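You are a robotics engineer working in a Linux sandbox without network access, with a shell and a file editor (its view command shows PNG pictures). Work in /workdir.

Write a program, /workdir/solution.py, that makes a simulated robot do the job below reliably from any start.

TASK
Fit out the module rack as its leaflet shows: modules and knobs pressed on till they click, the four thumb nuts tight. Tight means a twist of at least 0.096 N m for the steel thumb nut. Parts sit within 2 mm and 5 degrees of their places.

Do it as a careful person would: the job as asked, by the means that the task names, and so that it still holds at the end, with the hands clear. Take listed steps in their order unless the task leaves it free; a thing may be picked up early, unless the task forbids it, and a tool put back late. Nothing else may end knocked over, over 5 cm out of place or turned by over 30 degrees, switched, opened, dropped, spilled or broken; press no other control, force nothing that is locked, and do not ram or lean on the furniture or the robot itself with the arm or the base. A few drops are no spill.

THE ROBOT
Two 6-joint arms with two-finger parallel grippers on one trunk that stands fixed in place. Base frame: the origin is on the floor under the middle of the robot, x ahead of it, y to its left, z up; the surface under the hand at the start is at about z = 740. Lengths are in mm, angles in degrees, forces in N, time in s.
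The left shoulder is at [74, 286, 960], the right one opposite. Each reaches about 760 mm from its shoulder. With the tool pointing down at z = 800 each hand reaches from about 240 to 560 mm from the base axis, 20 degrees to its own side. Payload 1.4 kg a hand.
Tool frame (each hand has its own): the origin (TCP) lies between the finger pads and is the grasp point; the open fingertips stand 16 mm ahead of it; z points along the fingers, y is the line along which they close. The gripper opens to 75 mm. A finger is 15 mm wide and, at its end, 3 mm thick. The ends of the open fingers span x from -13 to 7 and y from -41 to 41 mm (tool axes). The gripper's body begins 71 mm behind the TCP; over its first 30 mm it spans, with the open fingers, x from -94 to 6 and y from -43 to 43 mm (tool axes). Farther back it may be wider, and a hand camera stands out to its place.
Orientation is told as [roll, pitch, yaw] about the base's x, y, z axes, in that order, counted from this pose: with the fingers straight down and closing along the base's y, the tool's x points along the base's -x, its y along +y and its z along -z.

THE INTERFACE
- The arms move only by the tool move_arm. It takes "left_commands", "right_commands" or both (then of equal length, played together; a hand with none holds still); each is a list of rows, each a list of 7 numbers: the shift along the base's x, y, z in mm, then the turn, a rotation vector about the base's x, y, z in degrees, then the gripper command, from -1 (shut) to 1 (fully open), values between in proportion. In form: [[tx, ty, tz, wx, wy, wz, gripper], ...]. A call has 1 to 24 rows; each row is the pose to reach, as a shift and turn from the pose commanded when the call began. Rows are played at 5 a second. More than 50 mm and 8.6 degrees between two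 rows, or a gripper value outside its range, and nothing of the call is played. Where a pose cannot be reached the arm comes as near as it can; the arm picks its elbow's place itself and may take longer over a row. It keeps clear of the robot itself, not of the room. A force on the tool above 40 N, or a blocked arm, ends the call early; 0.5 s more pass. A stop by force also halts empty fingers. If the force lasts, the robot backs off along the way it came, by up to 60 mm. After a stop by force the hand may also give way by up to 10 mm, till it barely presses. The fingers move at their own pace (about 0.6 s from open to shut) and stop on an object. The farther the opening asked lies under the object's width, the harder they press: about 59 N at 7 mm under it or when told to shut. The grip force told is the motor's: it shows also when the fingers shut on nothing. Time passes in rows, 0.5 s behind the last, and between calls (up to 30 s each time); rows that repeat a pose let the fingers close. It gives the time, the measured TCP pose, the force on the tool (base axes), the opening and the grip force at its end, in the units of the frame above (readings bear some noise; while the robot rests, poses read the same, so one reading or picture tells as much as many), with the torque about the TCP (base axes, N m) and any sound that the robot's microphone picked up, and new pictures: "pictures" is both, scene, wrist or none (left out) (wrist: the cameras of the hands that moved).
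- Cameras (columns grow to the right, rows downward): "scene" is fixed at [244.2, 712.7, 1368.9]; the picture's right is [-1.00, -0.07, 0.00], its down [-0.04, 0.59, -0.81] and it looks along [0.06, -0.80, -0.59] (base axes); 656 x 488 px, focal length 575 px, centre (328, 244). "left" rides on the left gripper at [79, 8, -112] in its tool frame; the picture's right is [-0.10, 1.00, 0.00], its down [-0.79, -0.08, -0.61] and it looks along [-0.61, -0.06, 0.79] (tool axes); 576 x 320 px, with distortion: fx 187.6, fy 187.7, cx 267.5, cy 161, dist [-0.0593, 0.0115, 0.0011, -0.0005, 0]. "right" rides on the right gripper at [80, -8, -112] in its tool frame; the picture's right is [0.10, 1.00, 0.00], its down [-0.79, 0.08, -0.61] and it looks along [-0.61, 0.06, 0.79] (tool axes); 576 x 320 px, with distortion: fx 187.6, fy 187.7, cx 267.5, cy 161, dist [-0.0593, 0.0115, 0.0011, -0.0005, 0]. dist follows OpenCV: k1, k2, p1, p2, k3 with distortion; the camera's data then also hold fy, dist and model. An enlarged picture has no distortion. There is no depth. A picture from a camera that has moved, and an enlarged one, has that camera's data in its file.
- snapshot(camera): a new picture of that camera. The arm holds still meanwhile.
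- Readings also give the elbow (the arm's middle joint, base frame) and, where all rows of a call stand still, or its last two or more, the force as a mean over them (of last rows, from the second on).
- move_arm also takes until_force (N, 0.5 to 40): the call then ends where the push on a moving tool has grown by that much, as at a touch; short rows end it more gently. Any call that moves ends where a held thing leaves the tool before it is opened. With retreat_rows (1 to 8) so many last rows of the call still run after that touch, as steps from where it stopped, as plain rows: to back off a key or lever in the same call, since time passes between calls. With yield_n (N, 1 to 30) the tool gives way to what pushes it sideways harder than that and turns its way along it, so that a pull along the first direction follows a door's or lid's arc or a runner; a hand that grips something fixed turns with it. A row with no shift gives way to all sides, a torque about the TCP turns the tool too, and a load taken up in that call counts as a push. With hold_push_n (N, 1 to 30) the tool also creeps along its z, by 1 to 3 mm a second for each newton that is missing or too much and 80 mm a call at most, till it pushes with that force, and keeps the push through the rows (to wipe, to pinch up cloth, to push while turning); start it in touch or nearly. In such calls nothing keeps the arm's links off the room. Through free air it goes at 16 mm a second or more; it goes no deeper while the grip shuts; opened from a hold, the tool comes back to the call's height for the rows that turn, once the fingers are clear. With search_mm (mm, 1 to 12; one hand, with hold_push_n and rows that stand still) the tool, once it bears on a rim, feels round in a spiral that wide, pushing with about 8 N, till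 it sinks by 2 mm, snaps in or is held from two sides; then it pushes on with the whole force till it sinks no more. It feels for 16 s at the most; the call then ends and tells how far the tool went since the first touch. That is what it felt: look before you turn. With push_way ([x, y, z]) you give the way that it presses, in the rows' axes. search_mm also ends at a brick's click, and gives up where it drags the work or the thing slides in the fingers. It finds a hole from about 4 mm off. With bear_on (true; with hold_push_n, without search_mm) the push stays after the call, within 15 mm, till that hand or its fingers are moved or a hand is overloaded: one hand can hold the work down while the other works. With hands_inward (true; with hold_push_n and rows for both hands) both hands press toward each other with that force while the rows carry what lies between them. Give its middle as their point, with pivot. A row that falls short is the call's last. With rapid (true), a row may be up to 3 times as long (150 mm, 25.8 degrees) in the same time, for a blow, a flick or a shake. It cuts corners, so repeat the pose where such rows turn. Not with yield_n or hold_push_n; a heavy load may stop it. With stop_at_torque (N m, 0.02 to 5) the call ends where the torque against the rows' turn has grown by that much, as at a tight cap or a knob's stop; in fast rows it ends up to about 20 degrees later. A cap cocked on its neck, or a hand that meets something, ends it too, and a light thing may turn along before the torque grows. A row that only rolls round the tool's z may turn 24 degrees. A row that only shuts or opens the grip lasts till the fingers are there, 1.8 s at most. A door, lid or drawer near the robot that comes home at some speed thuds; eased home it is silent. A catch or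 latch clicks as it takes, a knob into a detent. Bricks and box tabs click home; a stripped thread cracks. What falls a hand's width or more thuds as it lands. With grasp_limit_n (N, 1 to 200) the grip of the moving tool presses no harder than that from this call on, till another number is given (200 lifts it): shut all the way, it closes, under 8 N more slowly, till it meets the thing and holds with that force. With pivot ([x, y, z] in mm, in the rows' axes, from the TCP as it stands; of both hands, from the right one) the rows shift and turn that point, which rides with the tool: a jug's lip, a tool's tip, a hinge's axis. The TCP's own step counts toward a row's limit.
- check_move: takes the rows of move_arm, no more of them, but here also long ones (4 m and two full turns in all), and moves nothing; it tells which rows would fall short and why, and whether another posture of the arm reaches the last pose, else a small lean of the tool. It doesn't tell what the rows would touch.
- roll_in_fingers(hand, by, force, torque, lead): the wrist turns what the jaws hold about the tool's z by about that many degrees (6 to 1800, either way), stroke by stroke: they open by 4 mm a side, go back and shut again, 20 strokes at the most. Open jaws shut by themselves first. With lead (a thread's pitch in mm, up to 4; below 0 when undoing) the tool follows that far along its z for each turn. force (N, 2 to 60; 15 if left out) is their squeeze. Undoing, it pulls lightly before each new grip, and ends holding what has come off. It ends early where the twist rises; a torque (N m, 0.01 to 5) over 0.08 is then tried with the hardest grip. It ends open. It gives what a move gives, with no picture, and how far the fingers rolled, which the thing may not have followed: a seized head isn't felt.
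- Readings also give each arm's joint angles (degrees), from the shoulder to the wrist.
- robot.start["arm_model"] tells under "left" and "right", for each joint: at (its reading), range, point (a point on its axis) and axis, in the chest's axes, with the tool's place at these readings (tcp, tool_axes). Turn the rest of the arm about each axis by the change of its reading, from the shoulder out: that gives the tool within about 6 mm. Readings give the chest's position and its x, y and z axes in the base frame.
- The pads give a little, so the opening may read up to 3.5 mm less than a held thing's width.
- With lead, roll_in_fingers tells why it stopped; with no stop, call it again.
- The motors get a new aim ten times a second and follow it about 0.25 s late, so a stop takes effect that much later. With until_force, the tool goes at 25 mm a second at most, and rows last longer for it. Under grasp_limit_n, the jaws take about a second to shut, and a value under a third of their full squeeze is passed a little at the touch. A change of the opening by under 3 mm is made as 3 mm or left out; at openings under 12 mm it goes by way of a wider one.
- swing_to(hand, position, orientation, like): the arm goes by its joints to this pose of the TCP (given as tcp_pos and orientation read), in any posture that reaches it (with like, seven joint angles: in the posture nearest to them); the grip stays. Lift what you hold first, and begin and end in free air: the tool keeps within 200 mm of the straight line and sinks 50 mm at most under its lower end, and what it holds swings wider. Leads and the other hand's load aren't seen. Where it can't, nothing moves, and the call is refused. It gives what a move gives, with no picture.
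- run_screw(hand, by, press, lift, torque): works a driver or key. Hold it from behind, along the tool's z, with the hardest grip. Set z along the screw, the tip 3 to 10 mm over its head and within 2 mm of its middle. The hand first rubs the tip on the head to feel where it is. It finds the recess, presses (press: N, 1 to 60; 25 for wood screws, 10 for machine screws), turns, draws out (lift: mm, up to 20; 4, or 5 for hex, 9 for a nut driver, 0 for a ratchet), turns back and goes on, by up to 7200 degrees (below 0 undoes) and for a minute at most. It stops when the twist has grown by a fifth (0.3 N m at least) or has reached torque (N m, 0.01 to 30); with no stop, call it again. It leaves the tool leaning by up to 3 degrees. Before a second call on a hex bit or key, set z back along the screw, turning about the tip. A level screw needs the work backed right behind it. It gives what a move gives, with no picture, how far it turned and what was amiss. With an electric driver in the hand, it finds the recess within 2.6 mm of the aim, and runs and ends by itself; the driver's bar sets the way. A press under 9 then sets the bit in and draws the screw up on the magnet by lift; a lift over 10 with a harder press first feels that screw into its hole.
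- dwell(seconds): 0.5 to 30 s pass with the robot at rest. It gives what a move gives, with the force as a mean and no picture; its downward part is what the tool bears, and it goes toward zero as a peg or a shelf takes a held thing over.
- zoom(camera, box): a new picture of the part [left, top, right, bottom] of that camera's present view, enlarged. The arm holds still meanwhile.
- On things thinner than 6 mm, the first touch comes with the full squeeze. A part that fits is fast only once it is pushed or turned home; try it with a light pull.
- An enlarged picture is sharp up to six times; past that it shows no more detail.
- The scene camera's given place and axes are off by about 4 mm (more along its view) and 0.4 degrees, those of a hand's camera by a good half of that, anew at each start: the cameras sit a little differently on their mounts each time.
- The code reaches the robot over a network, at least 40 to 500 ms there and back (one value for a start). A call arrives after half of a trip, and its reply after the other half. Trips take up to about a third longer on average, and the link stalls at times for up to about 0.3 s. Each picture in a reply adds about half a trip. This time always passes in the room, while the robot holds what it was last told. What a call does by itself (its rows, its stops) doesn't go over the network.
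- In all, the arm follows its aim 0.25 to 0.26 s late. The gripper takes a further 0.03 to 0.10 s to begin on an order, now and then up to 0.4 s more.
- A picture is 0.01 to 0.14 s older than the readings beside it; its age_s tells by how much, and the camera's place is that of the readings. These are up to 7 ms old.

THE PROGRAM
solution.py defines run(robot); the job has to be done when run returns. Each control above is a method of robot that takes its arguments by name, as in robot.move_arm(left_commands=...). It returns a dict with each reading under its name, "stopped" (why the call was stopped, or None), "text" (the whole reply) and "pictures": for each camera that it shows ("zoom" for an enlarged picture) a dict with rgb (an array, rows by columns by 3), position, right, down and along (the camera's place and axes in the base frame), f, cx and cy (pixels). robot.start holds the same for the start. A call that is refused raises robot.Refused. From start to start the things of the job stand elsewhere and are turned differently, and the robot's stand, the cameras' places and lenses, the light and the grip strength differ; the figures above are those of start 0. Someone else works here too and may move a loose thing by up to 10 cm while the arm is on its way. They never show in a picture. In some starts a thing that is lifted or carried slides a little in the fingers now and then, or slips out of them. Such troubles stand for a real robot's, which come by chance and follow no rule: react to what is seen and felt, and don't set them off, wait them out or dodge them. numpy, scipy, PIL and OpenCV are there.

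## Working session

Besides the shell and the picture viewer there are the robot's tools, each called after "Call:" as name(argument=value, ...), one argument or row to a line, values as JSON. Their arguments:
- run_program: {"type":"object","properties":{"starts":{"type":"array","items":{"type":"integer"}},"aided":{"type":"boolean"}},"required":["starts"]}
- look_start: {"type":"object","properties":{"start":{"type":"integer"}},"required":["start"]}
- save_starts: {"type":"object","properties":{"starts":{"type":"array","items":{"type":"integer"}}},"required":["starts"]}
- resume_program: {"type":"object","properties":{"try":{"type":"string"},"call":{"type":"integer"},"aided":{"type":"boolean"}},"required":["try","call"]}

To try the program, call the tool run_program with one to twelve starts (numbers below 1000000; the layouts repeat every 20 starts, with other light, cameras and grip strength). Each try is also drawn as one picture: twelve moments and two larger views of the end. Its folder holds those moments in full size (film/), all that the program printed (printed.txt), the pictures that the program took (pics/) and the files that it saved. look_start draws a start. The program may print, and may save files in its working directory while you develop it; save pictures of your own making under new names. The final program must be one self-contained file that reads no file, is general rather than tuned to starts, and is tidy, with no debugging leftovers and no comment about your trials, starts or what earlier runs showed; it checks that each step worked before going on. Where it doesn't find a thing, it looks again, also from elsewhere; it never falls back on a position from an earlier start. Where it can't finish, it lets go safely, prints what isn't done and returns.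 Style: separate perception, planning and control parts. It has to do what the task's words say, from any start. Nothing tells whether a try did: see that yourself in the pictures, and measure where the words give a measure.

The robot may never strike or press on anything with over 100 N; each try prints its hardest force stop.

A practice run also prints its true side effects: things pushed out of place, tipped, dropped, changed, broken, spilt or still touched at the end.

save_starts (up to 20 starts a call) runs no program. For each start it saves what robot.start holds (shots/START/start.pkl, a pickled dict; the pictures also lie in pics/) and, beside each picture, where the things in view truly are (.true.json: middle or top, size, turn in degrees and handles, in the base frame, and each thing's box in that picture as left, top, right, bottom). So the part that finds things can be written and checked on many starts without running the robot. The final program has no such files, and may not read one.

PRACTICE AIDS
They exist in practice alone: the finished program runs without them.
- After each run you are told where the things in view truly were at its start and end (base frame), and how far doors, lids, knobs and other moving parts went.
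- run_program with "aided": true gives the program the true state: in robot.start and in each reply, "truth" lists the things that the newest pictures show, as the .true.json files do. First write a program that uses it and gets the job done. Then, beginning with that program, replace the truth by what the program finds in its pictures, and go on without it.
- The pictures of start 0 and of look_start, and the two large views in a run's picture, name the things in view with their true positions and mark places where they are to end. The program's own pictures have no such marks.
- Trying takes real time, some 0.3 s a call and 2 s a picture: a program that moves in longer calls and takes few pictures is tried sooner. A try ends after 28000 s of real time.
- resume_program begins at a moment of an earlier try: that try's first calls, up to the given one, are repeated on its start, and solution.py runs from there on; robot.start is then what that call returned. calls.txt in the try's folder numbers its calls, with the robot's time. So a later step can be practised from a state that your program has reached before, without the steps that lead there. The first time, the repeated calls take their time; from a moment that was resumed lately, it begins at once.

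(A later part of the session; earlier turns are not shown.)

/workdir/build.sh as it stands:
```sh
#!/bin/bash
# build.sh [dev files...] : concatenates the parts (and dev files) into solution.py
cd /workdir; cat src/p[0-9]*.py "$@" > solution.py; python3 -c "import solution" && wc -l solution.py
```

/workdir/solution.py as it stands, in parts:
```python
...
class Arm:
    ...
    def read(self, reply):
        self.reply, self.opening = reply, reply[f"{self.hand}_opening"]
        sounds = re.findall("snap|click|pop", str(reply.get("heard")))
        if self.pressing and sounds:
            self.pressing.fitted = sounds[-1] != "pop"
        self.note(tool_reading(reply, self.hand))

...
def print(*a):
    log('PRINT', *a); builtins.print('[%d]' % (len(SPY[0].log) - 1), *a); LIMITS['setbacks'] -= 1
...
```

```bash
cd /workdir && cat tmp/dev.py | head -120; for d in runs/050_start* runs/051_start*; do echo -n "$d: "; grep -o "heard[^|]*" $d/trace.txt | grep -o "snap\|click\|pop\|thud\|crack\|knock" | sort | uniq -c | tr '\n' ' '; echo; done
```

```text
# ---- development harness ----
import pickle, time, traceback, builtins
np.set_printoptions(precision=1, suppress=True, linewidth=200)
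D6 = np.array([1, 1, 1, 57.3, 57.3, 57.3])
SPY = []; JOB = []
def log(*a):
    with open('trace.txt', 'a') as f: builtins.print('[%d]' % (len(SPY[0].log) - 1), *[('%.2f' % x if isinstance(x, (float, np.floating)) else x) for x in a], file=f)
class Abort(BaseException): pass
LIMITS = dict(setbacks=14, clock=4500)
def print(*a):
    log('PRINT', *a); builtins.print('[%d]' % (len(SPY[0].log) - 1), *a); LIMITS['setbacks'] -= 1
class Spy:
    def __init__(s, robot):
        s._r = robot; s.start = robot.start; s.Refused = robot.Refused; s.log = [('start', {}, s.strip(robot.start), None)]; SPY[:] = [s]; s.clock = 0
    def strip(s, r):
        d = {k: v for k, v in r.items() if k not in ('pictures', 'text')}
        d['pictures'] = {c: {k: v for k, v in p.items() if k != 'rgb'} for c, p in r.get('pictures', {}).items()}
        return d
    def __getattr__(s, name):
        def call(**kw):
            if LIMITS['setbacks'] < 0 or s.clock > LIMITS['clock']: raise Abort()
            r = getattr(s._r, name)(**kw); s.log.append((name, kw, s.strip(r), {})); s.clock = r.get('clock', s.clock)
            if name != 'zoom' and name != 'snapshot' and extras(r): log('    !', extras(r))
            return r
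        return call
    def save(s): pickle.dump(s.log, open('log.pkl', 'wb'))
def extras(r):
    usual = ('tcp_pos','orientation','contact_force','moment','opening','grip_force','joint angles','elbow','chest','clock','text','truth','pictures','allow a turn','mean force','stops so far','stopped in row')
    return {k: v for k, v in r.items() if v is not None and not any(u in k for u in usual)}
def status(arm):
    r = arm.reply; h = arm.hand
    return f"F{np.array(r[h+'_contact_force'])} Mz {r[h+'_moment'][2]} op {r[h+'_opening']}"
def overlay(world, p, name):
    solids = world.solids() + [p.hand]; E = Edges(p, solids, range(len(solids))).search(3)
    im = np.ascontiguousarray(np.clip(p.image[:, :, ::-1] * 1.3, 0, 255).astype(np.uint8)); miss, w, _ = E.compare([T for _, T in solids], 1.0)
    for px, ww in zip(E.pixels, w): cv2.circle(im, tuple(int(v) for v in np.round(px * 16)), 14, (0, 255, 0) if ww > .4 else (255, 0, 255), -1, cv2.LINE_AA, 4)
    cv2.imwrite(name, im, [cv2.IMWRITE_JPEG_QUALITY, 85])
def short(t): return ''.join(w[0] for w in str(t).split()) if t.kind not in ('rack','board') else t.kind[0].upper()
def inrack(world, p): return carry(inverse(world.pose(world.rack)), p)
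def tilt_of(T): return 'a%.0f' % (np.arccos(np.clip(T[2, 2], -1, 1)) / DEG)
def hpose(T): return 'yaw%.0f tilt%.0f roll%.0f' % (np.arctan2(-T[0, 1], T[1, 1]) / DEG, np.arcsin(-T[2, 0]) / DEG, np.arcsin(T[2, 1]) / DEG)
def dump(world):
    for t in world.parts:
        if t.found: log('PART', str(t).replace(' ', '_'), inrack(world, world.middle(t)), tilt_of(world.pose(t)), t.score, 'sure' * t.sure, 'fitted' * t.fitted)
def wrap(cls, name, after=None, before=None):
    old = getattr(cls, name) if cls else globals()[name]
    def new(*a, **k):
        t0 = time.process_time(); m = before(*a, **k) if before else None
        r = old(*a, **k)
        if after: after(r, m, time.process_time() - t0, *a, **k)
        return r
    setattr(cls, name, new) if cls else globals().__setitem__(name, new)
def _saw(sc, m, cpu, w, picture, hand, opening):
    held = w.held(hand)
    log('    see', hand[0], 'f%.0f' % picture.f, 'cam', twist_to(m[0], picture.T) * D6, ' '.join(short(t) + '%.2f' % v for t, v in sc.items()), *(['held', twist_to(m[1], held.local) * D6] if held else []))
    overlay(w, picture, 'o%04d.jpg' % (len(SPY[0].log) - 1))
wrap(World, 'observe', _saw, lambda w, p, h, o: (w.camera(h), w.held(h).local if w.held(h) else None))
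wrap(Verdict, '__init__', lambda r, m, cpu, v, w, things, place, pics, span, *a: v.score and log('    verdict', inrack(w, place).round(), span, 'n%d' % len(v.views), v.thing, tilt_of(v.fit.T), v.score, v.lead, *(["cpu", cpu] if cpu > 3 else [])))
wrap(None, 'find_rack', lambda r, m, cpu, w, p, near=None: log('  find_rack', near is not None, *([r.score, r.T[:3, 3]] if r else []), 'cpu', cpu))
wrap(None, 'leaning_fits', lambda r, m, cpu, w, t, *a: r and log('    leaning', r[0].score, inrack(w, carry(r[0].T, t.shape.middle)).round(), r[0].T[2, :3]))
wrap(None, 'find_held', lambda r, m, cpu, w, t, p: log('    find_held', *([r.score, twist_to(w.pose(t), r.T) * D6] if r else [])))
wrap(Scout, 'prepare', lambda r, m, cpu, s, scene: log('PREPARED', SPY[0].clock, 'cpu', cpu, s.world.site[:3, 3]))
wrap(Scout, 'search', lambda r, m, cpu, s, wanted, *a: (log('SEARCHED', len(wanted), SPY[0].clock, 'cpu', cpu), len(wanted) > 4 and dump(s.world)))
wrap(Scout, 'examine', lambda r, m, cpu, s, t: log(' examined', t, *([inrack(s.world, s.world.middle(t)), tilt_of(s.world.pose(t)), t.score] if t.found else ['REFUTED', m])), lambda s, t: inrack(s.world, s.world.middle(t)))
def _plan(mv, m, cpu, p, *a):
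    if mv is None: return log(' NOPLAN', p.thing)
    log(' PLAN', p.thing, 'final' if mv.final else 'via', 'cost %.1f/%.1f' % (mv.cost, mv.grasp.cost), mv.grasp.hand, 'w%.0f/%.0f' % (mv.grasp.width, mv.grasp.opening), hpose(mv.grasp.tool), '->', inrack(p.world, mv.target[:3, 3]).round(), tilt_of(mv.target), hpose(mv.target @ inverse(mv.grasp.held)), 'cpu %.0f' % cpu)
wrap(Planner, 'next_move', _plan); wrap(Planner, 'aside', _plan); wrap(Planner, 'as_taken', _plan)
wrap(None, 'plan_snatch', lambda g, m, cpu, w, t, *a: (g or cpu > 0.2) and log(' SNATCH', t, *a, *([g.hand, 'cost', g.cost, 'w%.0f/%.0f' % (g.width, g.opening), hpose(g.tool)] if g else [None])))
wrap(None, 'plan_strokes', lambda r, m, cpu, *a: log(' STROKES', *([r[0], len(r[1]), hpose(r[1][0]), hpose(r[1][-1])] if r else [None])))
wrap(Arm, 'go', lambda r, m, cpu, arm, T, *a, **k: log('   go', twist_to(T, arm.pose) * D6))
wrap(Arm, 'dip', lambda r, m, cpu, arm, T, rise, depth: log('   dip', twist_to(T, arm.pose) * D6, *(['gap', MOUNT[0].gap()] if MOUNT else []), status(arm)))
wrap(Arm, 'press', lambda r, m, cpu, arm, T, point, *force: log('   press', force, twist_to(T, arm.pose) * D6, *(['gap', MOUNT[0].gap()] if MOUNT else []), status(arm)))
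wrap(Arm, 'work_fingers', lambda r, m, cpu, arm, *a: log('   fingers', status(arm), 'moved', (arm.pose - m)[:3, 3]), lambda arm, *a: arm.pose)
wrap(Arm, 'follow', lambda r, m, cpu, arm, path, wait=0, free=True, **k: k.get('rapid') and not free and log('   stroke', status(arm), 'lag', twist_to(arm.errors.tool(path[-1], 0.), arm.pose) * D6))
wrap(Finisher, 'height', lambda r, m, cpu, f, arm, t, *a: log('   height', r))
wrap(Tightening, 'pull_tight', lambda r, m, cpu, t: log('   TIGHT', r))
wrap(World, 'felt', lambda r, m, cpu, w, t, b, gap: log('   felt', gap))
MOUNT = []
wrap(Mounting, 'carry_out', lambda r, m, cpu, mo: (MOUNT.clear(), log(' MOUNTED', mo.thing, mo.thing.fitted, SPY[0].clock)), lambda mo: MOUNT.__setitem__(slice(None), [mo]))
wrap(Handler, 'pick', lambda r, m, cpu, h, t, g: log(' PICKED', t, twist_to(g.held, t.local) * D6, SPY[0].clock), lambda *a: MOUNT.clear())
wrap(Handler, 'set_down', lambda r, m, cpu, h, arm, t, T: log(' SET', t, SPY[0].clock), lambda *a: MOUNT.clear())
wrap(Job, 'fit', lambda r, m, cpu, j, *item: (log('FIT', *item, r, SPY[0].clock, 'cpu', cpu), SPY[0].save()))
_run = run
def run(robot):
    spy = Spy(robot)
    try: _run(spy)
    except Abort: log('ABORT'); builtins.print('ABORT')
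    except Exception: log(traceback.format_exc()); builtins.print(traceback.format_exc())
    finally: spy.save(); log('END', spy.clock, 'cpu', time.process_time())
wrap(Handler, 'draw_rack', lambda r, m, cpu, h, *a: log(' DRAWN', twist_to(m, h.world.pose(h.world.rack)) * D6, SPY[0].clock), lambda h, *a: h.world.pose(h.world.rack))
wrap(Arm, 'drag', lambda r, m, cpu, arm, *a: log('   drag', twist_to(m, arm.pose) * D6, 'lead', (arm.aim - arm.q) / DEG, status(arm)), lambda arm, *a: arm.pose)
wrap(None, 'plan_push', lambda r, m, cpu, w, t, *a: log(' PUSHPLAN', t, *([r[0], hpose(r[1])] if r else [None])))
wrap(Finisher, 'push', lambda r, m, cpu, f, t, s: log(' PUSHED', t, t.fitted, SPY[0].clock))
wrap(Scout, 'recheck', lambda r, m, cpu, s, t, seat: log(' RECHECKED', t, *([t.local[2, 3] - seat.local[2, 3]] if t.found else ['LOST'])))
wrap(Scout, 'search_panels', lambda r, m, cpu, s, t: log(' PANELS', t, t.found and inrack(s.world, s.world.middle(t)).round(), 'cpu', cpu))
runs/050_start401:      12 snap 
runs/050_start403:      12 snap 
runs/050_start404:      12 snap 
runs/050_start405:      12 snap 
runs/050_start406:      12 snap 
runs/050_start408:      12 snap 
runs/050_start410:      12 snap 
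runs/050_start411:      12 snap 
runs/050_start447:      12 snap 
runs/050_start454:       1 pop      13 snap 
runs/050_start455:      12 snap 
runs/050_start474:       1 pop      13 snap 
runs/051_start480:      12 snap 
runs/051_start482:      12 snap 
runs/051_start487:      12 snap 
runs/051_start489:      12 snap 
runs/051_start492:      12 snap 
runs/051_start493:      12 snap 
runs/051_start494:      12 snap 
runs/051_start495:      12 snap 
runs/051_start496:      12 snap 
runs/051_start497:      12 snap 
runs/051_start498:      12 snap 
runs/051_start499:      12 snap 
```

```bash
cd /workdir && cat src/p8_scout.py
```

```text
# ======================================================================================================
# Control: looking for things
# ======================================================================================================

class Scout:
    """Leads the hands' cameras to where they find the things, and keeps the estimates fresh."""

    OVERLOOKS = [(370, 90, -15, 12), (400, 170, -40, 15), (330, 20, -35, 18), (420, 120, 15, 15)]     # x, y, yaw, tilt
    HINT, LIKELY, CERTAIN = 0.27, 0.42, 0.55        # shares of a thing's edges that have to be found

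    def __init__(self, world, arms):
        self.world, self.arms, self.hand = world, arms, HANDS[0]
        self.album = []                 # survey pictures, taken since anything was last moved
        self.refuted = []               # places that looked like a part from afar, but not from close by

    def use(self, hand):
        """Clears the bench of the other arm."""
        for other, arm in self.arms.items():
            if other != hand:
                arm.park()
        self.hand = hand
        return self.arms[hand]

    def observe(self, arm, picture):
        scores = self.world.observe(picture, arm.hand, arm.opening)
        for thing in scores:
            score = max(score for part, score in scores.items() if part is thing or (part.parent is thing and part.fitted))
            if picture.f > 1.2 * np.linalg.norm(self.world.middle(thing) - picture.eye):
                thing.doubts = thing.doubts + 1 if score < 0.7 * POOR_MATCH else 0
        return scores

    def look(self, arm, point, times):
        """Takes in an enlarged picture round a point; returns it, and how well the things in it matched."""
        local = carry(inverse(self.world.camera(arm.hand)), point)
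        picture = arm.zoom(local[:2] / local[2], times)
        return picture, self.observe(arm, picture)

    def viewpoints(self, hand, centre, low, high, count=2500):
        terrain = terrain_of(self.world)
        return Viewpoints(self.world, terrain, hand, centre + low, centre + high + (terrain.unknown_base - BOARD_Z) * EZ, count)

    def best_viewpoint(self, centre, low, high, rate):
        """Of the poses with a camera in a box, the one that is rated best: its hand and pose."""
        options = [(0.0, None, None)]
        for hand in HANDS:
            views = self.viewpoints(hand, centre, low, high)
            if len(views.poses):
                rating = rate(views) * views.nearness * (1.0 if hand == self.hand else 0.65)
                options.append((rating.max(), hand, views.poses[rating.argmax()]))
        return max(options, key=lambda option: option[0])[1:]

    def go_to_look(self, hand, T):
        arm = self.use(hand)
        arm.rise()
        arm.open_to(LOOKING_WIDTH)
        with contextlib.suppress(Setback):      # a look from where the arm got to will do
            arm.travel(T)
        return arm

    # ---- Tying the arms to the room

    def prepare(self, scene):
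        world, fits = self.world, []
        for picture in self.overviews(scene):
            fits += filter(None, [find_rack(world, picture)])
            if fits and fits[-1].score > self.CERTAIN:
                break
        fit = max(fits, key=lambda fit: fit.score, default=None)
        if fit is None or fit.score < self.LIKELY:
            raise Setback("the rack is not to be seen")
        world.site = pose((*fit.T[:2, 3], BOARD_Z), rots(2, np.arctan2(fit.T[1, 0], fit.T[0, 0])))
        world.put(world.rack, world.site, spread((40, 40, 0.1), (0.05, 0.05, 8)))
        for hand in HANDS:
            self.calibrate(hand, 4)
            world.site = world.pose(world.rack)
        world.anchor(world.board)

    def overviews(self, scene):
        """Pictures in which to look for the rack: that of the fixed camera first, then wide ones from the hands."""
        picture = Picture(scene, white_of([scene]))
        picture.hand = STAND, np.eye(4)
        yield picture
        for hand, (x, y, yaw, tilt) in itertools.product(HANDS, self.OVERLOOKS):
            side = SIDE[hand]
            yield self.go_to_look(hand, pose((x, y * side, 1010), tool_axes(yaw * side * DEG, tilt * DEG))).snapshot()

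    def calibrate(self, hand, count):
        """Looks at the rack from so many postures, which ties this arm's readings to the room."""
        sighted = 0
        for _ in range(count + 5):
            sighted += self.sight_rack(self.go_to_look(hand, self.telling_view(hand)))
            if sighted == count:
                return
        raise Setback(f"the {hand} hand does not see the rack")

    def telling_view(self, hand):
        """Of some poses from which the whole rack is seen, the one in which the arm's errors are least known."""
        world, rack = self.world, self.world.pose(self.world.rack)
        views = self.viewpoints(hand, rack[:3, 3], [-280, -300, 230], [120, 300, 350], 4000)
        corners = carry(rack, [(x, y, STUD_TOP) for x in (-70, 70) for y in (-98, 98)])
        usable = np.argsort(-np.minimum(views.worth(corners, WIDE_WINDOW).min(1), 0.25), kind="stable")[:25]
        rates = np.zeros((len(usable), 6, len(world.P)))
        for rate, q, T in zip(rates, views.joints[usable], views.poses[usable]):
            rate[:, world.arm_slot[hand]] = lever(rack[:3, 3] - T[:3, 3]) @ world.errors[hand].rate(q, 0.0)
        rates = (rates - world.rate(world.rack)) * np.repeat([1, 150], 3)[:, None]
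        return views.poses[usable[((rates @ world.P) * rates).sum((1, 2)).argmax()]]

    def sight_rack(self, arm):
        """Finds the rack afresh in a wide picture; tells whether it was there."""
        world, wide = self.world, arm.snapshot()
        for near in (world.pose(world.rack), None):
            fit = find_rack(world, wide, near)
            if fit and fit.score > self.CERTAIN:
                break
        else:
            return False
        if np.linalg.norm((fit.T - world.pose(world.rack))[:2, 3]) > 90:
            world.loosen(world.rack, (150, 150, 0), (0, 0, 15))
        world.seen_at(arm.hand, world.rack, inverse(wide.T) @ fit.T, 4 * fit.covariance + spread(1, 0.3))
        self.observe(arm, wide)
        if not world.board.found:
            guess = world.pose(world.rack) @ pose((-60, 0, 0))
            level = best_guesses(world.board.shape, [guess], world.solids(), [wide], 40, 1)[0]
            world.put(world.board, level, spread((5, 5, 0.1), (0.05, 0.05, 1)))
        self.look(arm, world.middle(world.rack), 2)
        return True

    def regain_bearings(self):
        """Allows for a rack that has moved and for arms that are not where they are thought to be."""
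        self.world.loosen(self.world.rack, (30, 30, 0), (0, 0, 8))
        for hand in HANDS:
            self.world.doubt_arm(hand)
            self.calibrate(hand, 3)

    # ---- Searching

    def take_stock(self):
        """Finds all the parts, so that no hand runs into one; what is not plain from afar is looked at closely."""
        parts = self.world.parts
        for views in [(8, 12)] + [(0, 4)] * 6:
            self.search(parts, len(parts), views)
            for thing in parts:
                if thing.found and not thing.sure and (thing.kind == "nut" or thing.score < 0.65):
                    self.examine(thing)
            if all(thing.found for thing in parts):
                return

    def search(self, wanted, count, views):
        """Surveys the bench, least seen places first, till so many of the wanted things are found."""
        world, unread, tried = self.world, list(self.album), []
        for taken in itertools.count():
            for picture in self.album[-1:]:
                self.spot_modules(picture)
            done = taken == views[1]
            while unread and (done or all(module.found for module in world.modules.values())):
                self.spot_small_parts(unread.pop(), tried)
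            if done or (taken >= views[0] and sum(thing.plain for thing in wanted) >= count):
                return
            picture = self.survey([thing for thing in wanted if not thing.plain])
            self.album.append(picture)
            unread.append(picture)

    def survey(self, missing):
        """Takes the picture that best shows the places where the missing things may still be."""
        world, terrain = self.world, terrain_of(self.world)
        x, y = (np.arange(low + 12, high - 5, 20) for low, high in SEARCH_AREA.T)
        places = carry(world.site, [(a, b, 0) for a in x for b in y])
        places[:, 2] = world.floor(places) + 8
        places = places[terrain.at(places) < places[:, 2] + 12]
        odds = 1.0 + 5 * behind_rack(world, places)
        for thing in missing:
            if thing.last_place is not None:
                odds += 30 * np.exp(-(np.linalg.norm((places - thing.last_place)[:, :2], axis=1) / 110) ** 4)
        for picture in self.album:
            odds *= 1 - 0.97 * np.minimum(1.3 * terrain.shown(picture, places), 1)
        hand, T = self.best_viewpoint(world.site[:3, 3], [-280, -380, 190], [160, 380, 330],
                                      lambda views: views.worth(places, SURVEY_WINDOW) @ odds)
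        if hand is None:
            raise Setback("no hand gets to a place from which to search")
        arm = self.go_to_look(hand, T)
        picture = arm.zoom(SURVEY_WINDOW.mean(0), 2)
        self.observe(arm, picture)
        return picture

    def spot_modules(self, picture):
        """A patch of a module's colour that does not show enough of it gets a look of its own."""
        world = self.world
        for module in world.modules.values():
            place = None if module.found else module_spot(world, picture, module.colour)
            if place is None or self.is_refuted(place, 20) or self.accept(Verdict(world, [module], place, [picture], 35), self.LIKELY):
                continue
            closer = self.view_of(place, 70, 2, [])
            again = module_spot(world, closer, module.colour) if closer else None
            if again is None or not self.accept(Verdict(world, [module], again, [closer], 40, []), self.LIKELY):
                self.refuted.append(place)

    def spot_small_parts(self, picture, tried):
        world = self.world
        for _, place, colours in sorted(small_spots(world, picture), key=lambda spot: -spot[0] - 5 * bool(spot[2]))[:14]:
            things = [knob for knob in world.knobs if knob.colour in colours]
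            things = things or [min(world.nuts, key=lambda nut: nut.score + nut.sure)]
            things = [thing for thing in things if not thing.sure]
            if things and not self.is_refuted(place, 10) and sum(np.linalg.norm(place - spot) < 9 for spot in tried) < 3:
                tried.append(place)
                verdict = Verdict(world, things, place, self.album, 8)
                if verdict.score and verdict.merit > verdict.thing.score:
                    self.accept(verdict, self.HINT if colours else self.LIKELY)

    def is_refuted(self, place, within):
        return any(np.linalg.norm((place - spot)[:2]) < within for spot in self.refuted)

    def accept(self, verdict, least):
        """Takes a thing to lie as the verdict says, if it matches well enough and nothing else lies there."""
        world = self.world
        if verdict.score <= least:
            return False
        thing, middle = verdict.thing, carry(verdict.fit.T, verdict.thing.shape.middle)
        rivals = [other for other in world.parts
                  if other.loose and other is not thing and np.linalg.norm(world.middle(other) - middle) < 12]
        if any(other.sure or other.score > verdict.merit - 0.05 for other in rivals):
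            return False
        for other in rivals:
            world.forget(other)
        world.put(thing, verdict.fit.T, verdict.fit.covariance + spread((1.2, 1.2, 0), (0, 0, 0.5)))
        thing.score = verdict.merit
        return True

    def view_of(self, place, radius, times, earlier):
        """A close picture of a place, from another side than the earlier ones; None if no camera gets there."""
        def rate(views):
            rays = unit(views.eyes - place)
            rating = views.worth(place + level_shifts(radius, radius), CLOSE_WINDOW).mean(1) ** 2
            rating *= 1 - 0.9 * np.maximum(rays[:, 2] - 0.7, 0)
            for picture in earlier:
                rating *= np.minimum(np.linalg.norm(rays - unit(picture.eye - place), axis=1), 1.0)
            return rating / np.linalg.norm(views.eyes - place, axis=1)

        hand, T = self.best_viewpoint(place, [-230, -230, 150], [200, 230, 270], rate)
        return self.look(self.go_to_look(hand, T), place, times)[0] if hand else None

    def close_view(self, thing, place, earlier):
        return self.view_of(place, 6, 4, earlier) if thing.round else self.view_of(place, 45, 2, earlier)

    def examine(self, thing):
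        """Looks closely at where a thing is thought to lie, from more sides till it is clear what lies there and how."""
        world, place, pictures = self.world, self.world.middle(thing), []
        was_there, hints = thing.plain, [world.pose(thing)]
        world.forget(thing)
        rivals = [other for other in world.knobs if other.colour == thing.colour and not other.sure and thing.round]
        for count in range(1, 5):
            picture = self.close_view(thing, place, pictures)
            if picture is None:
                break
            pictures.append(picture)
            verdict = Verdict(world, rivals or [thing], place, pictures, 12 if thing.round else 25, hints)
            clear = verdict.lead > (0.1, 0.07, 0.055, 0.03 * thing.round)[count - 1]
            if clear and self.accept(verdict, self.CERTAIN - (0.015 if thing.kind == "nut" else 0.04) * (count - 1)):
                verdict.thing.sure = True
                return
            if verdict.score < 0.15 + 0.07 * count and count > was_there:
                break
            hints += [verdict.fit.T] if verdict.score else []
        self.refuted.append(place)
        if was_there:
            self.album = [picture for picture in self.album if not picture.holds(picture.project(place)[0])]

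    def recheck(self, thing, seat):
        """Looks from two sides at a part that does not match on its seat, and gives it up for lost if it is not there."""
        world, place, pictures = self.world, self.world.middle(thing), []
        for _ in range(2):
            pictures += filter(None, [self.close_view(thing, place, pictures)])
        seated, others = world.pose(seat.base) @ seat.local, world.solids([thing])
        fit = max((Fit(thing.shape, shifted(seated, height * EZ), spread((0.7, 0.7, 2), 1), others, pictures)
                   for height in np.arange(0, seat.entry + 2, 3)), key=lambda fit: fit.score)
        if fit.score > self.LIKELY:
            world.put(thing, shifted(seat.local, (fit.T - seated)[2, 3] * EZ), spread((0.3, 0.3, 1), 0.2), seat.base)
        else:
            self.note_fall(thing)

    def search_panels(self, thing):
        """Looks on the seated modules for a small part that may have fallen there."""
        world = self.world
        places = carry(world.pose(world.rack), [(x, y, SEAT_Z + PANEL_Z + 7) for x in (-35, 35) for y in (-64, 0, 64)])
        for place in sorted(places, key=lambda place: np.linalg.norm(place - thing.last_place)):
            pictures = []
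            for _ in range(2):
                pictures += filter(None, [self.view_of(place, 35, 3, pictures)])
            if self.accept(Verdict(world, [thing], place, pictures, 35), self.CERTAIN - 0.05):
                return

    def locate(self, things):
        """One of these things, once it is known where and how it lies, and where the modules are."""
        world, modules = self.world, list(self.world.modules.values())
        for _ in range(6):
            for thing in world.parts:
                if thing.loose and thing.doubts > 1:
                    self.examine(thing)
            if not all(module.found for module in modules):
                self.search(modules, len(modules), (0, 6))
            if not any(thing.plain for thing in things):
                self.search(things, 1, (0, 3 if len(self.album) > 9 else 10))
            for thing in things:
                if thing.round and thing.fallen and not any(other.found for other in things):
                    self.search_panels(thing)
            found = [thing for thing in things if thing.found]
            if not found:
                break
            thing = max(found, key=lambda thing: (not thing.loose, world.over_rack(world.middle(thing)), thing.sure, thing.plain,
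                                                  world.middle(thing)[1]))
            if thing.sure:
                return thing
            self.examine(thing)
        self.album, self.refuted = [], []
        raise Setback(f"the {things[0]} is not to be seen")

    # ---- Keeping track

    def note_fall(self, thing):
        """A thing is lost. A module may have knocked its neighbours; a small part on the rack would lie in the way."""
        world = self.world
        world.forget(thing)
        self.album, self.refuted, thing.fallen = [], [], True
        if thing.round and world.over_rack(thing.last_place):
            self.search_panels(thing)
        for other in world.parts if thing.kind == "module" else ():
            if other.loose and np.linalg.norm((world.middle(other) - thing.last_place)[:2]) < 200:
                world.loosen(other, (2, 2, 0), (0, 0, 2))
                other.sure, other.doubts = False, 0 if other.round else 2

    def confirm(self, arm, thing, times):
        """Refines the place of a loose thing from over it, and makes sure that it and the modules have not moved."""
        world = self.world
        world.loosen(thing, (0.7, 0.7, 0), (0, 0, 0.7))
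        picture, scores = self.look(arm, world.middle(thing), times)
        if scores.get(thing, 1.0) < POOR_MATCH and terrain_of(world, [thing]).sight(picture.eye, world.middle(thing)[None])[0]:
            thing.sure = False
            raise Setback(f"the {thing} is not as it was last seen")
        if any(module.loose and module.doubts > 1 for module in world.modules.values()):
            raise Setback("a module is not where it was last seen")

    def track(self, arm, thing, point, times):
        """Refines the pose of a held thing, which may have slid, and of what is to be seen round a point."""
        world = self.world
        world.loosen(thing, (0.1, 0.1, 0.7), 0.4)
        picture, scores = self.look(arm, point, times)
        if scores.get(thing, 0.0) < self.CERTAIN:
            fit = find_held(world, thing, picture)
            if fit and fit.score > max(scores.get(thing, 0.0) + 0.08, self.LIKELY):
                world.put(thing, inverse(arm.pose) @ fit.T, spread(0.3, 0.7), arm.hand)
                world.loosen(thing, (0.3, 0.3, 2), 1)
                scores = self.observe(arm, picture)
        return scores
```

```bash
cd /workdir && cat src/p1_shape.py src/p5_terrain.py
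```

```text
# ======================================================================================================
# Shapes of the things
# ======================================================================================================

MATERIALS = ("any", "red", "blue", "yellow", "green", "brown", "wood", "grey", "dark", "steel")
MATERIAL = {name: k for k, name in enumerate(MATERIALS)}


class Shape:
    """A union of six-sided blocks and upright cylinders, with the edges by which it is found in a picture."""

    def __init__(self):
        self.planes, self.block_material, self.corners = [], [], []
        self.cylinders, self.cylinder_material = [], []
        self.lines, self.rings, self.flanks = [], [], []

    def block(self, bottom, top, material, edges="all", fillet=0.0):
        """A block between two rectangles, each given as (x0, x1, y0, y1, z)."""
        v = np.array([[r[i], r[j], r[4]] for r in (bottom, top) for i, j in ((0, 2), (1, 2), (1, 3), (0, 3))], float)
        faces = [(3, 2, 1, 0), (4, 5, 6, 7)] + [(i, (i + 1) % 4, (i + 1) % 4 + 4, i + 4) for i in range(4)]
        normals = unit(np.array([np.cross(v[f[2]] - v[f[0]], v[f[3]] - v[f[1]]) for f in faces]))
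        self.planes.append(np.c_[normals, [n @ v[f[0]] for n, f in zip(normals, faces)]])
        self.block_material.append(MATERIAL[material])
        self.corners.append(v)
        wanted = {"all": range(6), "none": [], "top": [1], "front": [5]}[edges]
        for a, b in itertools.combinations(range(6), 2):
            shared = sorted(set(faces[a]) & set(faces[b]))
            if len(shared) == 2 and (a in wanted or b in wanted):
                self.lines.append(np.r_[v[shared[0]], v[shared[1]], normals[a], normals[b], fillet])
        return self

    def box(self, x, y, z, material, edges="all", fillet=0.0):
        x, y = sorted(x), sorted(y)
        return self.block((*x, *y, z[0]), (*x, *y, z[1]), material, edges, fillet)

    def cylinder(self, x, y, radius, z, material, edges=("top", "flank", "bottom")):
        self.cylinders.append((x, y, radius, z[0], z[1]))
        self.cylinder_material.append(MATERIAL[material])
        self.rings += [(x, y, radius, height) for name, height in zip(("bottom", "top"), z) if name in edges]
        if "flank" in edges:
            self.flanks.append((x, y, radius, z[0], z[1]))
        return self

    def add(self, other, shift):
        """Takes in the blocks of a finished shape, moved by a shift."""
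        self.planes += [np.c_[planes[:, :3], planes[:, 3] + planes[:, :3] @ shift] for planes in other.planes]
        self.corners += [corners + shift for corners in other.corners]
        self.block_material += other.block_material
        self.lines += list(other.lines + np.r_[shift, shift, np.zeros(7)])
        return self

    def done(self, spacing=6.0):
        self.planes = np.array(self.planes).reshape(-1, 6, 4)
        self.cylinders = np.array(self.cylinders, float).reshape(-1, 5)
        self.lines = np.array(self.lines).reshape(-1, 13)
        self.materials = np.array(self.block_material + self.cylinder_material)
        self.skin = self.surface(spacing)
        self.low, self.high = self.skin.min(0), self.skin.max(0)
        self.middle = (self.low + self.high) / 2
        self.radius = np.linalg.norm(self.skin - self.middle, axis=1).max() + 0.5
        return self

    def surface(self, spacing):
        """Points on the faces of all the solids."""
        def steps(length):
            return np.linspace(0, 1, 1 + int(np.ceil(length / spacing + 1e-9)))

        points = []
        for v in self.corners:
            v = v[[0, 1, 3, 2, 4, 5, 7, 6]].reshape(2, 2, 2, 3)
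            grid = np.stack(np.meshgrid(*(steps(np.linalg.norm(np.diff(v, axis=k), axis=3).max()) for k in range(3))), -1)
            grid = grid[(grid % 1 == 0).any(-1)]
            points.append(np.einsum("in,jn,kn,ijkc->nc", *(np.array([1 - u, u]) for u in grid.T), v))
        for x, y, radius, z0, z1 in self.cylinders:
            rings = [(radius, z) for z in z0 + (z1 - z0) * steps(z1 - z0)]
            for r, z in rings + [(r, z) for r in radius * steps(radius)[:-1] for z in (z0, z1)]:
                angles = 2 * np.pi * steps(4 * np.pi * r)[1:]
                points.append(np.c_[x + r * np.cos(angles), y + r * np.sin(angles), z + 0 * angles])
        return np.vstack(points)

    def hits(self, origin, rays):
        """For unit rays from one point: the distance to the first hit, and that solid's number."""
        with np.errstate(divide="ignore", invalid="ignore"):
            rate = (rays @ self.planes[:, :, :3].reshape(-1, 3).T).reshape(len(rays), len(self.planes), 6)
            t = (self.planes[:, :, 3] - self.planes[:, :, :3] @ origin) / rate
            enter, leave = np.where(rate < 0, t, -np.inf).max(2), np.where(rate >= 0, t, np.inf).min(2)
            x, y, radius, z0, z1 = self.cylinders.T
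            a = rays[:, :1] ** 2 + rays[:, 1:2] ** 2
            b = rays[:, :1] * (origin[0] - x) + rays[:, 1:2] * (origin[1] - y)
            root = np.sqrt(b * b - a * ((origin[0] - x) ** 2 + (origin[1] - y) ** 2 - radius ** 2))
            t0, t1 = (z0 - origin[2]) / rays[:, 2:], (z1 - origin[2]) / rays[:, 2:]
            enter = np.hstack([enter, np.maximum((-b - root) / a, np.minimum(t0, t1))])
            leave = np.hstack([leave, np.minimum((-b + root) / a, np.maximum(t0, t1))])
            enter = np.where((enter <= leave) & (enter > 0), enter, np.inf)
        return enter.min(1), enter.argmin(1)

    def edge_points(self, eye, spacing):
        """Points on the edges that face the eye, their tangents, and the step from a sharp edge to its fillet."""
        points, tangents, steps = [np.zeros((0, 3))], [np.zeros((0, 3))], [np.zeros((0, 3))]
        for line in self.lines:
            a, b, n1, n2, fillet = line[:3], line[3:6], line[6:9], line[9:12], line[12]
            facing, length = (int(n1 @ (eye - a) > 0) + int(n2 @ (eye - a) > 0)), np.linalg.norm(b - a)
            count = int(length / spacing)
            if facing == 0 or count == 0 or (facing == 2 and fillet > 0):
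                continue
            p = a + np.outer((np.arange(count) + 0.5) / count, b - a)
            outward = unit(np.cross(b - a, eye - a))
            outward *= np.sign(outward @ (n1 + n2))
            points.append(p)
            tangents.append(np.tile((b - a) / length, (count, 1)))
            steps.append(np.tile(fillet * (outward - n1 - n2), (count, 1)))
        for x, y, radius, z in self.rings:
            angles = np.linspace(0, 2 * np.pi, max(8, int(9 * radius / spacing)), endpoint=False)
            outward = np.c_[np.cos(angles), np.sin(angles), 0 * angles]
            points.append([x, y, z] + radius * outward)
            tangents.append(outward @ skew(EZ).T)
            steps.append(0 * outward)
        for x, y, radius, z0, z1 in self.flanks:
            count = max(1, int(1.4 * (z1 - z0) / spacing))
            heights = z0 + (z1 - z0) * (np.arange(count) + 0.5) / count
            toward = np.arctan2(eye[1] - y, eye[0] - x)
            half = np.arccos(min(1.0, radius / np.hypot(eye[0] - x, eye[1] - y)))
            for a in (toward - half, toward + half):
                points.append([x + radius * np.cos(a), y + radius * np.sin(a), 0] + np.outer(heights, EZ))
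                tangents.append(np.tile(EZ, (count, 1)))
                steps.append(np.zeros((count, 3)))
        return np.vstack(points), np.vstack(tangents), np.vstack(steps)


TABLE_Z, BOARD_Z = 740.0, 750.0
COLOURS = ("red", "blue", "yellow", "green")
SLOT_Y = dict(zip(COLOURS, (63.0, 21.0, -21.0, -63.0)))
SEAT_Z, STUD_TOP = 12.7, 74.0                                      # in the rack, above the board
PANEL_Z, SHAFT_TOP, HOLE_X, HANDLE_X = 53.0, 66.5, -60.0, 7.0      # in a module, from the middle of its underside
KNOB_Z, SHAFT_X = 54.8, {"large": -26.0, "small": 46.0}
RADIUS = {"large": 10.6, "small": 7.75, "nut": 9.15}
HEIGHT = {"large": 17.3, "small": 17.3, "nut": 12.8}
BOARD_HALF, RACK_HALF = np.array([164.4, 319.3]), np.array([70.9, 98.0])
BENCH_MIDDLE = np.array([440.0, 20.0, BOARD_Z])                    # of the part of the bench that the hands work on
# Cross-sections of a finger from its root to its tip: x0, x1, y0, y1 (outward from the pad) and z.
FINGER = np.array([[-90, 5.2, 4.35, 26.8, -65], [-54, 5.3, 2.3, 21.8, -45], [-34, 5.4, 0.5, 12.9, -25],
                   [-21.4, 5.3, -0.25, 6.7, -8], [-13.5, 5.4, -0.3, 5, 4], [-6, 5.7, 0.2, 2.5, 15]])
FINGERTIP_Z, FINGERTIP_HALF, GRIP_POINT = 16.0, 6.2, np.array([-1.0, 0.0, 11.0])       # in the tool frame


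def module_shape(colour):
    shape = Shape().box((-67.8, 67.8), (-20.1, 20.1), (50.1, PANEL_Z), colour)
    shape.box((-49.75, 49.75), (-18.6, 18.6), (6.1, 50.1), colour)
    for k in (-1, 1):
        shape.block((*sorted((21 * k, 48 * k)), -16.8, 16.8, 0), (*sorted((19 * k, 49.75 * k)), -18.6, 18.6, 6.1), colour)
    shape.box((HANDLE_X - 3.9, HANDLE_X + 3.9), (-12.9, 12.9), (PANEL_Z, 72.9), "steel", fillet=1.5)
    print_z = (PANEL_Z - 0.1, PANEL_Z + 0.03)
    shape.cylinder(HOLE_X, 0, 3.35, print_z, "any", ["top"])
    for x, dial in ((SHAFT_X["large"], 15.45), (SHAFT_X["small"], 13.45)):
        shape.cylinder(x, 0, dial, print_z, "dark", ["top"])
        shape.cylinder(x, 0, 4.6, (PANEL_Z, KNOB_Z), "steel", ["top"])
        shape.cylinder(x, 0, 3.0, (KNOB_Z, 65.3), "steel", ["top", "flank"])
    return shape.done()


def rack_shape():
    shape = Shape().box((-50.9, 50.9), (-84, 84), (0, 10), "grey", "none")
    for k in (-1, 1):
        shape.box((-70.9, 70.9), (84 * k, 98 * k), (4.8, 65.4), "brown", fillet=2)
        shape.box((50.9 * k, 68.8 * k), (-84, 84), (0, 62), "grey")
    for y in (-42, 0, 42):
        shape.box((-50.9, 50.9), (y - 1.5, y + 1.5), (0, 58), "grey", "top")
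    for colour, y in SLOT_Y.items():
        shape.cylinder(HOLE_X, y, 2.2, (62, STUD_TOP), "steel", ["top", "flank"])
        shape.box((-69.2, -68.8), (y - 16.1, y + 16.1), (44, 58), colour, "front")
        shape.box((-18, 18), (y - 11.8, y + 11.8), (10, 16.8), "green", "top")
    return shape.done()


def knob_shape(size, colour):
    radius, height = RADIUS[size], HEIGHT[size]
    shape = Shape().cylinder(0, 0, radius, (0, height - 1.25), colour)
    shape.cylinder(0, 0, radius - 1.25, (height - 1.25, height - 0.1), colour, [])
    shape.cylinder(0, 0, 0.615 * radius, (height - 0.1, height), "steel", ["top"])
    return shape.cylinder(0, 0, 3.2, (-0.03, 0), "dark", ["bottom"]).done()


def nut_shape():
    shape = Shape().cylinder(0, 0, RADIUS["nut"], (3.6, HEIGHT["nut"]), "steel")
    shape.cylinder(0, 0, 6.6, (0, 3.6), "steel", ["flank", "bottom"])
    return shape.cylinder(0, 0, 2.5, (-0.03, HEIGHT["nut"] + 0.03), "any", ["top", "bottom"]).done()


def board_shape():
    x, y = np.outer(BOARD_HALF, [-1, 1])
    shape = Shape().box(x, y, (-0.1, 0), "grey", "top").box(x, y, (-10, -0.1), "any", "none")
    return shape.box((-200, 220), (-345, 345), (-40, -10), "wood", "none").done()


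def finger_blocks(shape, opening, sides=(-1, 1), sections=slice(None)):
    for k in sides:
        cuts = [(x0, x1, *sorted((k * (opening / 2 + y0), k * (opening / 2 + y1))), z)
                for x0, x1, y0, y1, z in FINGER[sections]]
        for root, tip in zip(cuts, cuts[1:]):
            shape.block(root, tip, "dark", "all" if root[4] > -30 else "none", fillet=1e-3)
    return shape


def hand_shape(opening):
    """The gripper as its own camera sees it."""
    return finger_blocks(Shape(), opening).box((-94, 12), (-46, 46), (-101, -66), "dark", "none").done()


# ======================================================================================================
# Planning: free room, ways and viewpoints
# ======================================================================================================

STAND_FRONT, STAND_TOP = 160.0, 858.0


def stand_shape():
    """The robot's platform and the feet of its arms, in the base frame."""
    shape = Shape().box((0, STAND_FRONT), (-436, 436), (TABLE_Z, STAND_TOP), "dark")
    for hand in HANDS:
        shape.cylinder(*arm_base(hand)[:2], 62, (TABLE_Z, 1020), "dark")
    return shape.done()


def bench_shape():
    """Room left to the other things on the bench, in the frame of the site: leaflets, shirts, walls and boxes."""
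    shape = Shape().block((150, 450, -700, 300, -10), (310, 450, -700, 300, 270), "any")
    shape.box((-245, 160), (-700, -355), (-10, 32), "any").box((-240, -100), (357, 700), (-10, 42), "any")
    shape.box((-600, 450), (-850, -650), (-10, 900), "any").box((350, 600), (-700, 800), (-10, 900), "any")
    return shape.box((-100, 70), (372, 700), (-10, 57), "any").box((70, 450), (355, 700), (-10, 68), "any").done(200)


STAND, BENCH = stand_shape(), bench_shape()
FINGER_POINTS = np.vstack([finger_blocks(Shape(), 0, [1], slice(3, 6)).done().surface(4.0),
                           finger_blocks(Shape(), 0, [1], slice(0, 4)).done().surface(7.0)])
BODY_POINTS = np.vstack([Shape().box((-98, 10), (-47, 47), (-95, -67), "dark").done().surface(12.0),
                         Shape().cylinder(-44, 0, 34, (-200, -100), "dark").done().surface(25.0),
                         Shape().box((-10, 70), (-10, 14), (-130, -112), "dark").done().surface(12.0)])
CAMERA_POINTS = Shape().box((-14, 14), (-14, 14), (-25, 3), "dark").done().surface(9.0)


def raised(T, height):
    """A tool's pose so much higher. Near the stand, of which the robot keeps its hands clear, the way up slants off it."""
    return shifted(T, height * (EZ + np.clip((STAND_FRONT + 40 - T[0, 3]) / 40, 0, 0.7) * EX))


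def hand_points(mount, opening):
    """Points on the outside of a hand, in its tool frame; the body and the camera are given some reserve."""
    finger = FINGER_POINTS + opening / 2 * EY
    return np.vstack([finger, finger * [1, -1, 1], BODY_POINTS, carry(mount, CAMERA_POINTS)])


class Terrain:
    """A map of heights. What lies above it can be reached from straight overhead."""

    CELL, CORNER, CELLS = 2.0, np.array([0.0, -700.0]), np.array([500, 700])
    MARGINS = (1.0, 2.5, 4.5, 7.0, 10.0)
    reliefs = {}            # for each shape: the pose at which it was last mapped, the cells, and its heights there

    def __init__(self, solids, unknown_base=BOARD_Z):
        self.unknown_base = unknown_base        # up to this height the ground may bear something unknown
        self.height = np.full(self.CELLS, TABLE_Z, np.float32)
        for shape, T in solids:
            cells, heights = self.relief(shape, T)
            self.height[cells] = np.maximum(self.height[cells], heights)
        self.grown = []
        for margin in self.MARGINS:
            offsets = np.arange(-5, 6) * self.CELL
            disc = np.hypot(offsets, offsets[:, None]) <= margin + self.CELL / 2
            self.grown.append(cv2.dilate(self.height, disc.astype(np.uint8)))

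    def relief(self, shape, T):
        outline, known = carry(T, shape.skin), self.reliefs.get(shape)
        if known is None or np.abs(carry(known[0], shape.skin) - outline).max() > 0.2 + shape.radius / 250:
            low, high = self.cells(outline.min(0) - self.CELL), self.cells(outline.max(0) + self.CELL)
            cells, sky = np.s_[low[0]:high[0] + 1, low[1]:high[1] + 1], carry(T, shape.middle) + 1e6 * EZ
            ground = self.CORNER + (np.mgrid[cells].reshape(2, -1).T + 0.5) * self.CELL
            rays = unit(np.c_[ground, np.full(len(ground), BOARD_Z)] - sky)
            heights = [sky[2] + some[:, 2] * shape.hits(carry(inverse(T), sky), some @ T[:3, :3])[0]
                       for some in np.array_split(rays, 1 + len(rays) // 5000)]
            known = self.reliefs[shape] = T, cells, np.concatenate(heights).reshape(self.height[cells].shape)
        return known[1:]

    def cells(self, points):
        index = np.clip(((points[..., :2] - self.CORNER) / self.CELL).astype(int), 0, self.CELLS - 1)
        return index[..., 0], index[..., 1]

    def at(self, points):
        return self.height[self.cells(points)]

    def room(self, poses, points):
        """For each pose of a body given by points: the widest margin that it keeps sideways, 0 if it collides."""
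        room = np.zeros(len(poses))
        for first in range(0, len(poses), 400):
            placed = carry_all(poses[first:first + 400], points)
            (i, j), z = self.cells(placed), placed[..., 2]
            body, point = np.nonzero(self.grown[-1][i, j] >= z)
            i, j, z, kept = i[body, point], j[body, point], z[body, point], room[first:first + 400]
            kept[:] = self.MARGINS[-1]
            for narrower, grown in reversed(list(zip((0, *self.MARGINS), self.grown))):
                kept[body[grown[i, j] >= z]] = narrower
        return room

    def overlap(self, poses, points):
        """A cost for each pose of a body that grows with how much of it comes near anything, or runs into it."""
        placed = carry_all(poses, points)
        cells, z = self.cells(placed), placed[..., 2]
        return sum(weight * np.sqrt((grown[cells] >= z).mean(1)) for weight, grown in zip((100, 20, 8, 3), self.grown))

    def lift_needed(self, poses, points):
        """How far each pose lies too low for travel, which passes over any loose thing, known or not."""
        placed = carry_all(poses, points)
        ground = self.grown[-1][self.cells(placed)]
        return (np.maximum(ground, np.clip(ground, BOARD_Z, self.unknown_base) + 70) + 15 - placed[..., 2]).max(1)

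    def hides(self, eyes, targets, partly=False):
        """Whether something stands between each eye and its target, or so near the line that it hides a part of it."""
        rays, height = eyes - targets, self.grown[3] if partly else self.height
        ways = [targets + np.minimum(rise / np.maximum(rays[:, 2:], 1.0), 1) * rays for rise in (14, 24, 36, 48, 58, 68, 85, 97)]
        return np.any([height[self.cells(points)] >= points[:, 2] for points in ways], axis=0)

    def sight(self, eyes, targets):
        """How well each target is seen from its eye, from 0 to 1: near, steep and unhidden is best."""
        rays = eyes - targets
        range_, slant = np.linalg.norm(rays, axis=1), rays[:, 0] / np.maximum(rays[:, 2], 1.0)
        clear = (targets[:, 0] + (STAND_TOP - targets[:, 2]) * slant > STAND_FRONT + 20) & ~self.hides(eyes, targets)
        clear = clear * np.where(self.hides(eyes, targets, partly=True), 0.25, 1.0)
        return clear * np.clip(rays[:, 2] / range_ / 0.6, 0, 1) ** 2 / (1 + (range_ / 330) ** 4)

    def shown(self, picture, targets):
        """How well a picture shows each target."""
        pixels, depth = picture.project(targets)
        beside_hand = cast(picture.eye, unit(targets - picture.eye), [picture.hand])[1] < 0
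        return self.sight(picture.eye, targets) * (picture.holds(pixels, 10) & (depth > 0) & beside_hand)


def terrain_of(world, but=(), extra=()):
    held = [thing for thing in world.things if thing.parent in HANDS]
    solids = [(STAND, np.eye(4)), *world.solids([*but, *held]), *extra]
    astray = any(module.fallen and not module.sure for module in world.modules.values())
    return Terrain(solids + ([(BENCH, world.site)] if world.rack.found else []), BOARD_Z + 65 * astray)


HIGH_POSTURE = np.array([0, 0, 76]) * DEG
PARKED = np.array([42, -25, 15, 84, 0, 0]) * DEG


def joint_steps(hand, waypoints, pace=1.0):
    """Cuts a way through joint space into steps that each fit in one row."""
    path = []
    for a, b in zip(waypoints, waypoints[1:]):
        twists = np.array([jacobian(hand, a + share * (b - a)) @ (b - a) for share in (0, 0.5, 1)])
        count = max(np.linalg.norm(twists[:, :3], axis=1).max() / 32,
                    np.linalg.norm(twists[:, 3:], axis=1).max() / (6 * DEG))
        path += list(np.linspace(a, b, int(np.ceil(count / pace)) + 1)[1:])
    return path


def plan_way(errors, terrain, start, goal, points):
    """Readings that lead from start to goal, raising the hand on the way as far as it has to."""
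    ways = []
    for share in (0, 0.15, 0.3, 0.5, 0.75, 1):
        a, b = start.copy(), goal.copy()
        for q in (a, b):
            q[1:4] += share * (HIGH_POSTURE - q[1:4])
        path = joint_steps(errors.hand, [start, a, b, goal])
        knots = np.array([start, *path])
        samples = np.vstack([knots, (knots[1:] + knots[:-1]) / 2])
        tools = np.array([errors.tool(q, 0.0) for q in samples])
        low, ends = terrain.lift_needed(tools, points), [0, len(path)]
        away = np.linalg.norm(tools[:, None, :2, 3] - tools[ends, :2, 3], axis=2)
        ways.append((np.maximum(low - np.maximum(low[ends] + 2 - 0.4 * away, 0).max(1), 0).sum(), path))
        if ways[-1][0] == 0:
            break
    return min(ways, key=lambda way: way[0])[1]


LOOKING_WIDTH = 24.0                                           # the opening at which the fingers hide least
SURVEY_WINDOW = np.array([[-0.74, -0.84], [0.74, -0.03]])      # what a survey picture covers, in tangents of angles
CLOSE_WINDOW = np.array([[-0.9, -0.7], [0.9, -0.15]])          # where a thing may lie for a close look
WIDE_WINDOW = np.array([[-1.1, -0.78], [1.1, 0.15]])           # where the rack may lie in a whole picture


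class Viewpoints:
    """A random choice of poses that a hand can take, with its camera in a box."""

    def __init__(self, world, terrain, hand, low, high, count):
        uniform, mount = world.rng.uniform, world.mount(hand)
        eyes = uniform(low, high, (count, 3))
        eyes = eyes[np.linalg.norm(np.abs(eyes[:, :2]) - arm_base("left")[:2], axis=1) > 130]
        heading = np.arctan2(*(eyes - arm_base(hand))[:, 1::-1].T)
        axes = tool_axes(heading + uniform(-105, 105, len(eyes)) * DEG, uniform(-35, 35, len(eyes)) * DEG)
        poses = poses_of(eyes - axes @ mount[:3, 3], axes)
        joints = world.errors[hand].rough_joints(poses)
        poses = poses[(joint_room(joints, EASY_LOW) > 3 * DEG) & (joints[:, 0] * SIDE[hand] > -76 * DEG)]
        self.poses = poses[terrain.lift_needed(poses, hand_points(mount, 40)[::7]) < -5]
        self.joints = world.errors[hand].rough_joints(self.poses)
        self.nearness = np.exp(-np.abs(self.joints - world.joints[hand]).max(1) / 8)
        self.hand, self.terrain, self.cameras = hand, terrain, self.poses @ mount
        self.eyes = self.cameras[:, :3, 3]

    def worth(self, targets, window):
        """How well each pose (rows) shows each target (columns) within a window of its picture."""
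        local = (targets - self.eyes[:, None]) @ self.cameras[:, :3, :3]
        flat = local[..., :2] / np.maximum(local[..., 2:], 1.0)
        i, j = np.nonzero(((flat > window[0]) & (flat < window[1])).all(-1))
        worth = np.zeros(flat.shape[:2])
        worth[i, j] = self.terrain.sight(self.eyes[i], targets[j])
        return worth
```

```bash
cd /workdir && ./build.sh && awk '{ if (length($0) > 130) print FILENAME": "FNR": "length($0) }' solution.py; awk '{ if (length($0) > 120) n++ } END {print n, "lines over 120"}' solution.py; python3 - <<'E'
import ast, re, collections
src = open('solution.py').read(); tree = ast.parse(src)
words = collections.Counter(re.findall(r"[A-Za-z_]\w*", src))
for node in ast.walk(tree):
    if isinstance(node, (ast.FunctionDef, ast.ClassDef)) and words[node.name] < 2: print('unused', node.name)
    if isinstance(node, ast.Name) and isinstance(node.ctx, ast.Store) and words[node.id] < 2: print('unused var', node.id, node.lineno)
    if isinstance(node, ast.Attribute) and isinstance(node.ctx, ast.Store) and words[node.attr] < 2: print('unused attr', node.attr, node.lineno)
for f in ast.walk(tree):
    if isinstance(f, ast.FunctionDef):
        names = [n for n in ast.walk(f) if isinstance(n, ast.Name)]
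        loads = {n.id for n in names if isinstance(n.ctx, ast.Load)}
        for n in names:
            if isinstance(n.ctx, ast.Store) and n.id not in loads and n.id != '_': print('local unused', f.name, n.id)
        for a in f.args.args:
            if a.arg not in loads and a.arg != 'self': print('arg unused', f.name, a.arg)
E
grep -n "print(\|open(\|trial\|start [0-9]\|TODO\|debug" solution.py
```

```text
3064 solution.py
solution.py: 1061: 132
solution.py: 1075: 136
solution.py: 1111: 141
solution.py: 1150: 141
solution.py: 1162: 134
solution.py: 1167: 134
solution.py: 1619: 133
solution.py: 2053: 132
solution.py: 2307: 135
64 lines over 120
unused wrapped
unused run
unused __str__
unused __call__
2944:        print(f"Setback: {setback}.")
3056:        print(f"Not done: {', '.join(missing)}." if missing else "The rack is fitted out.")
```

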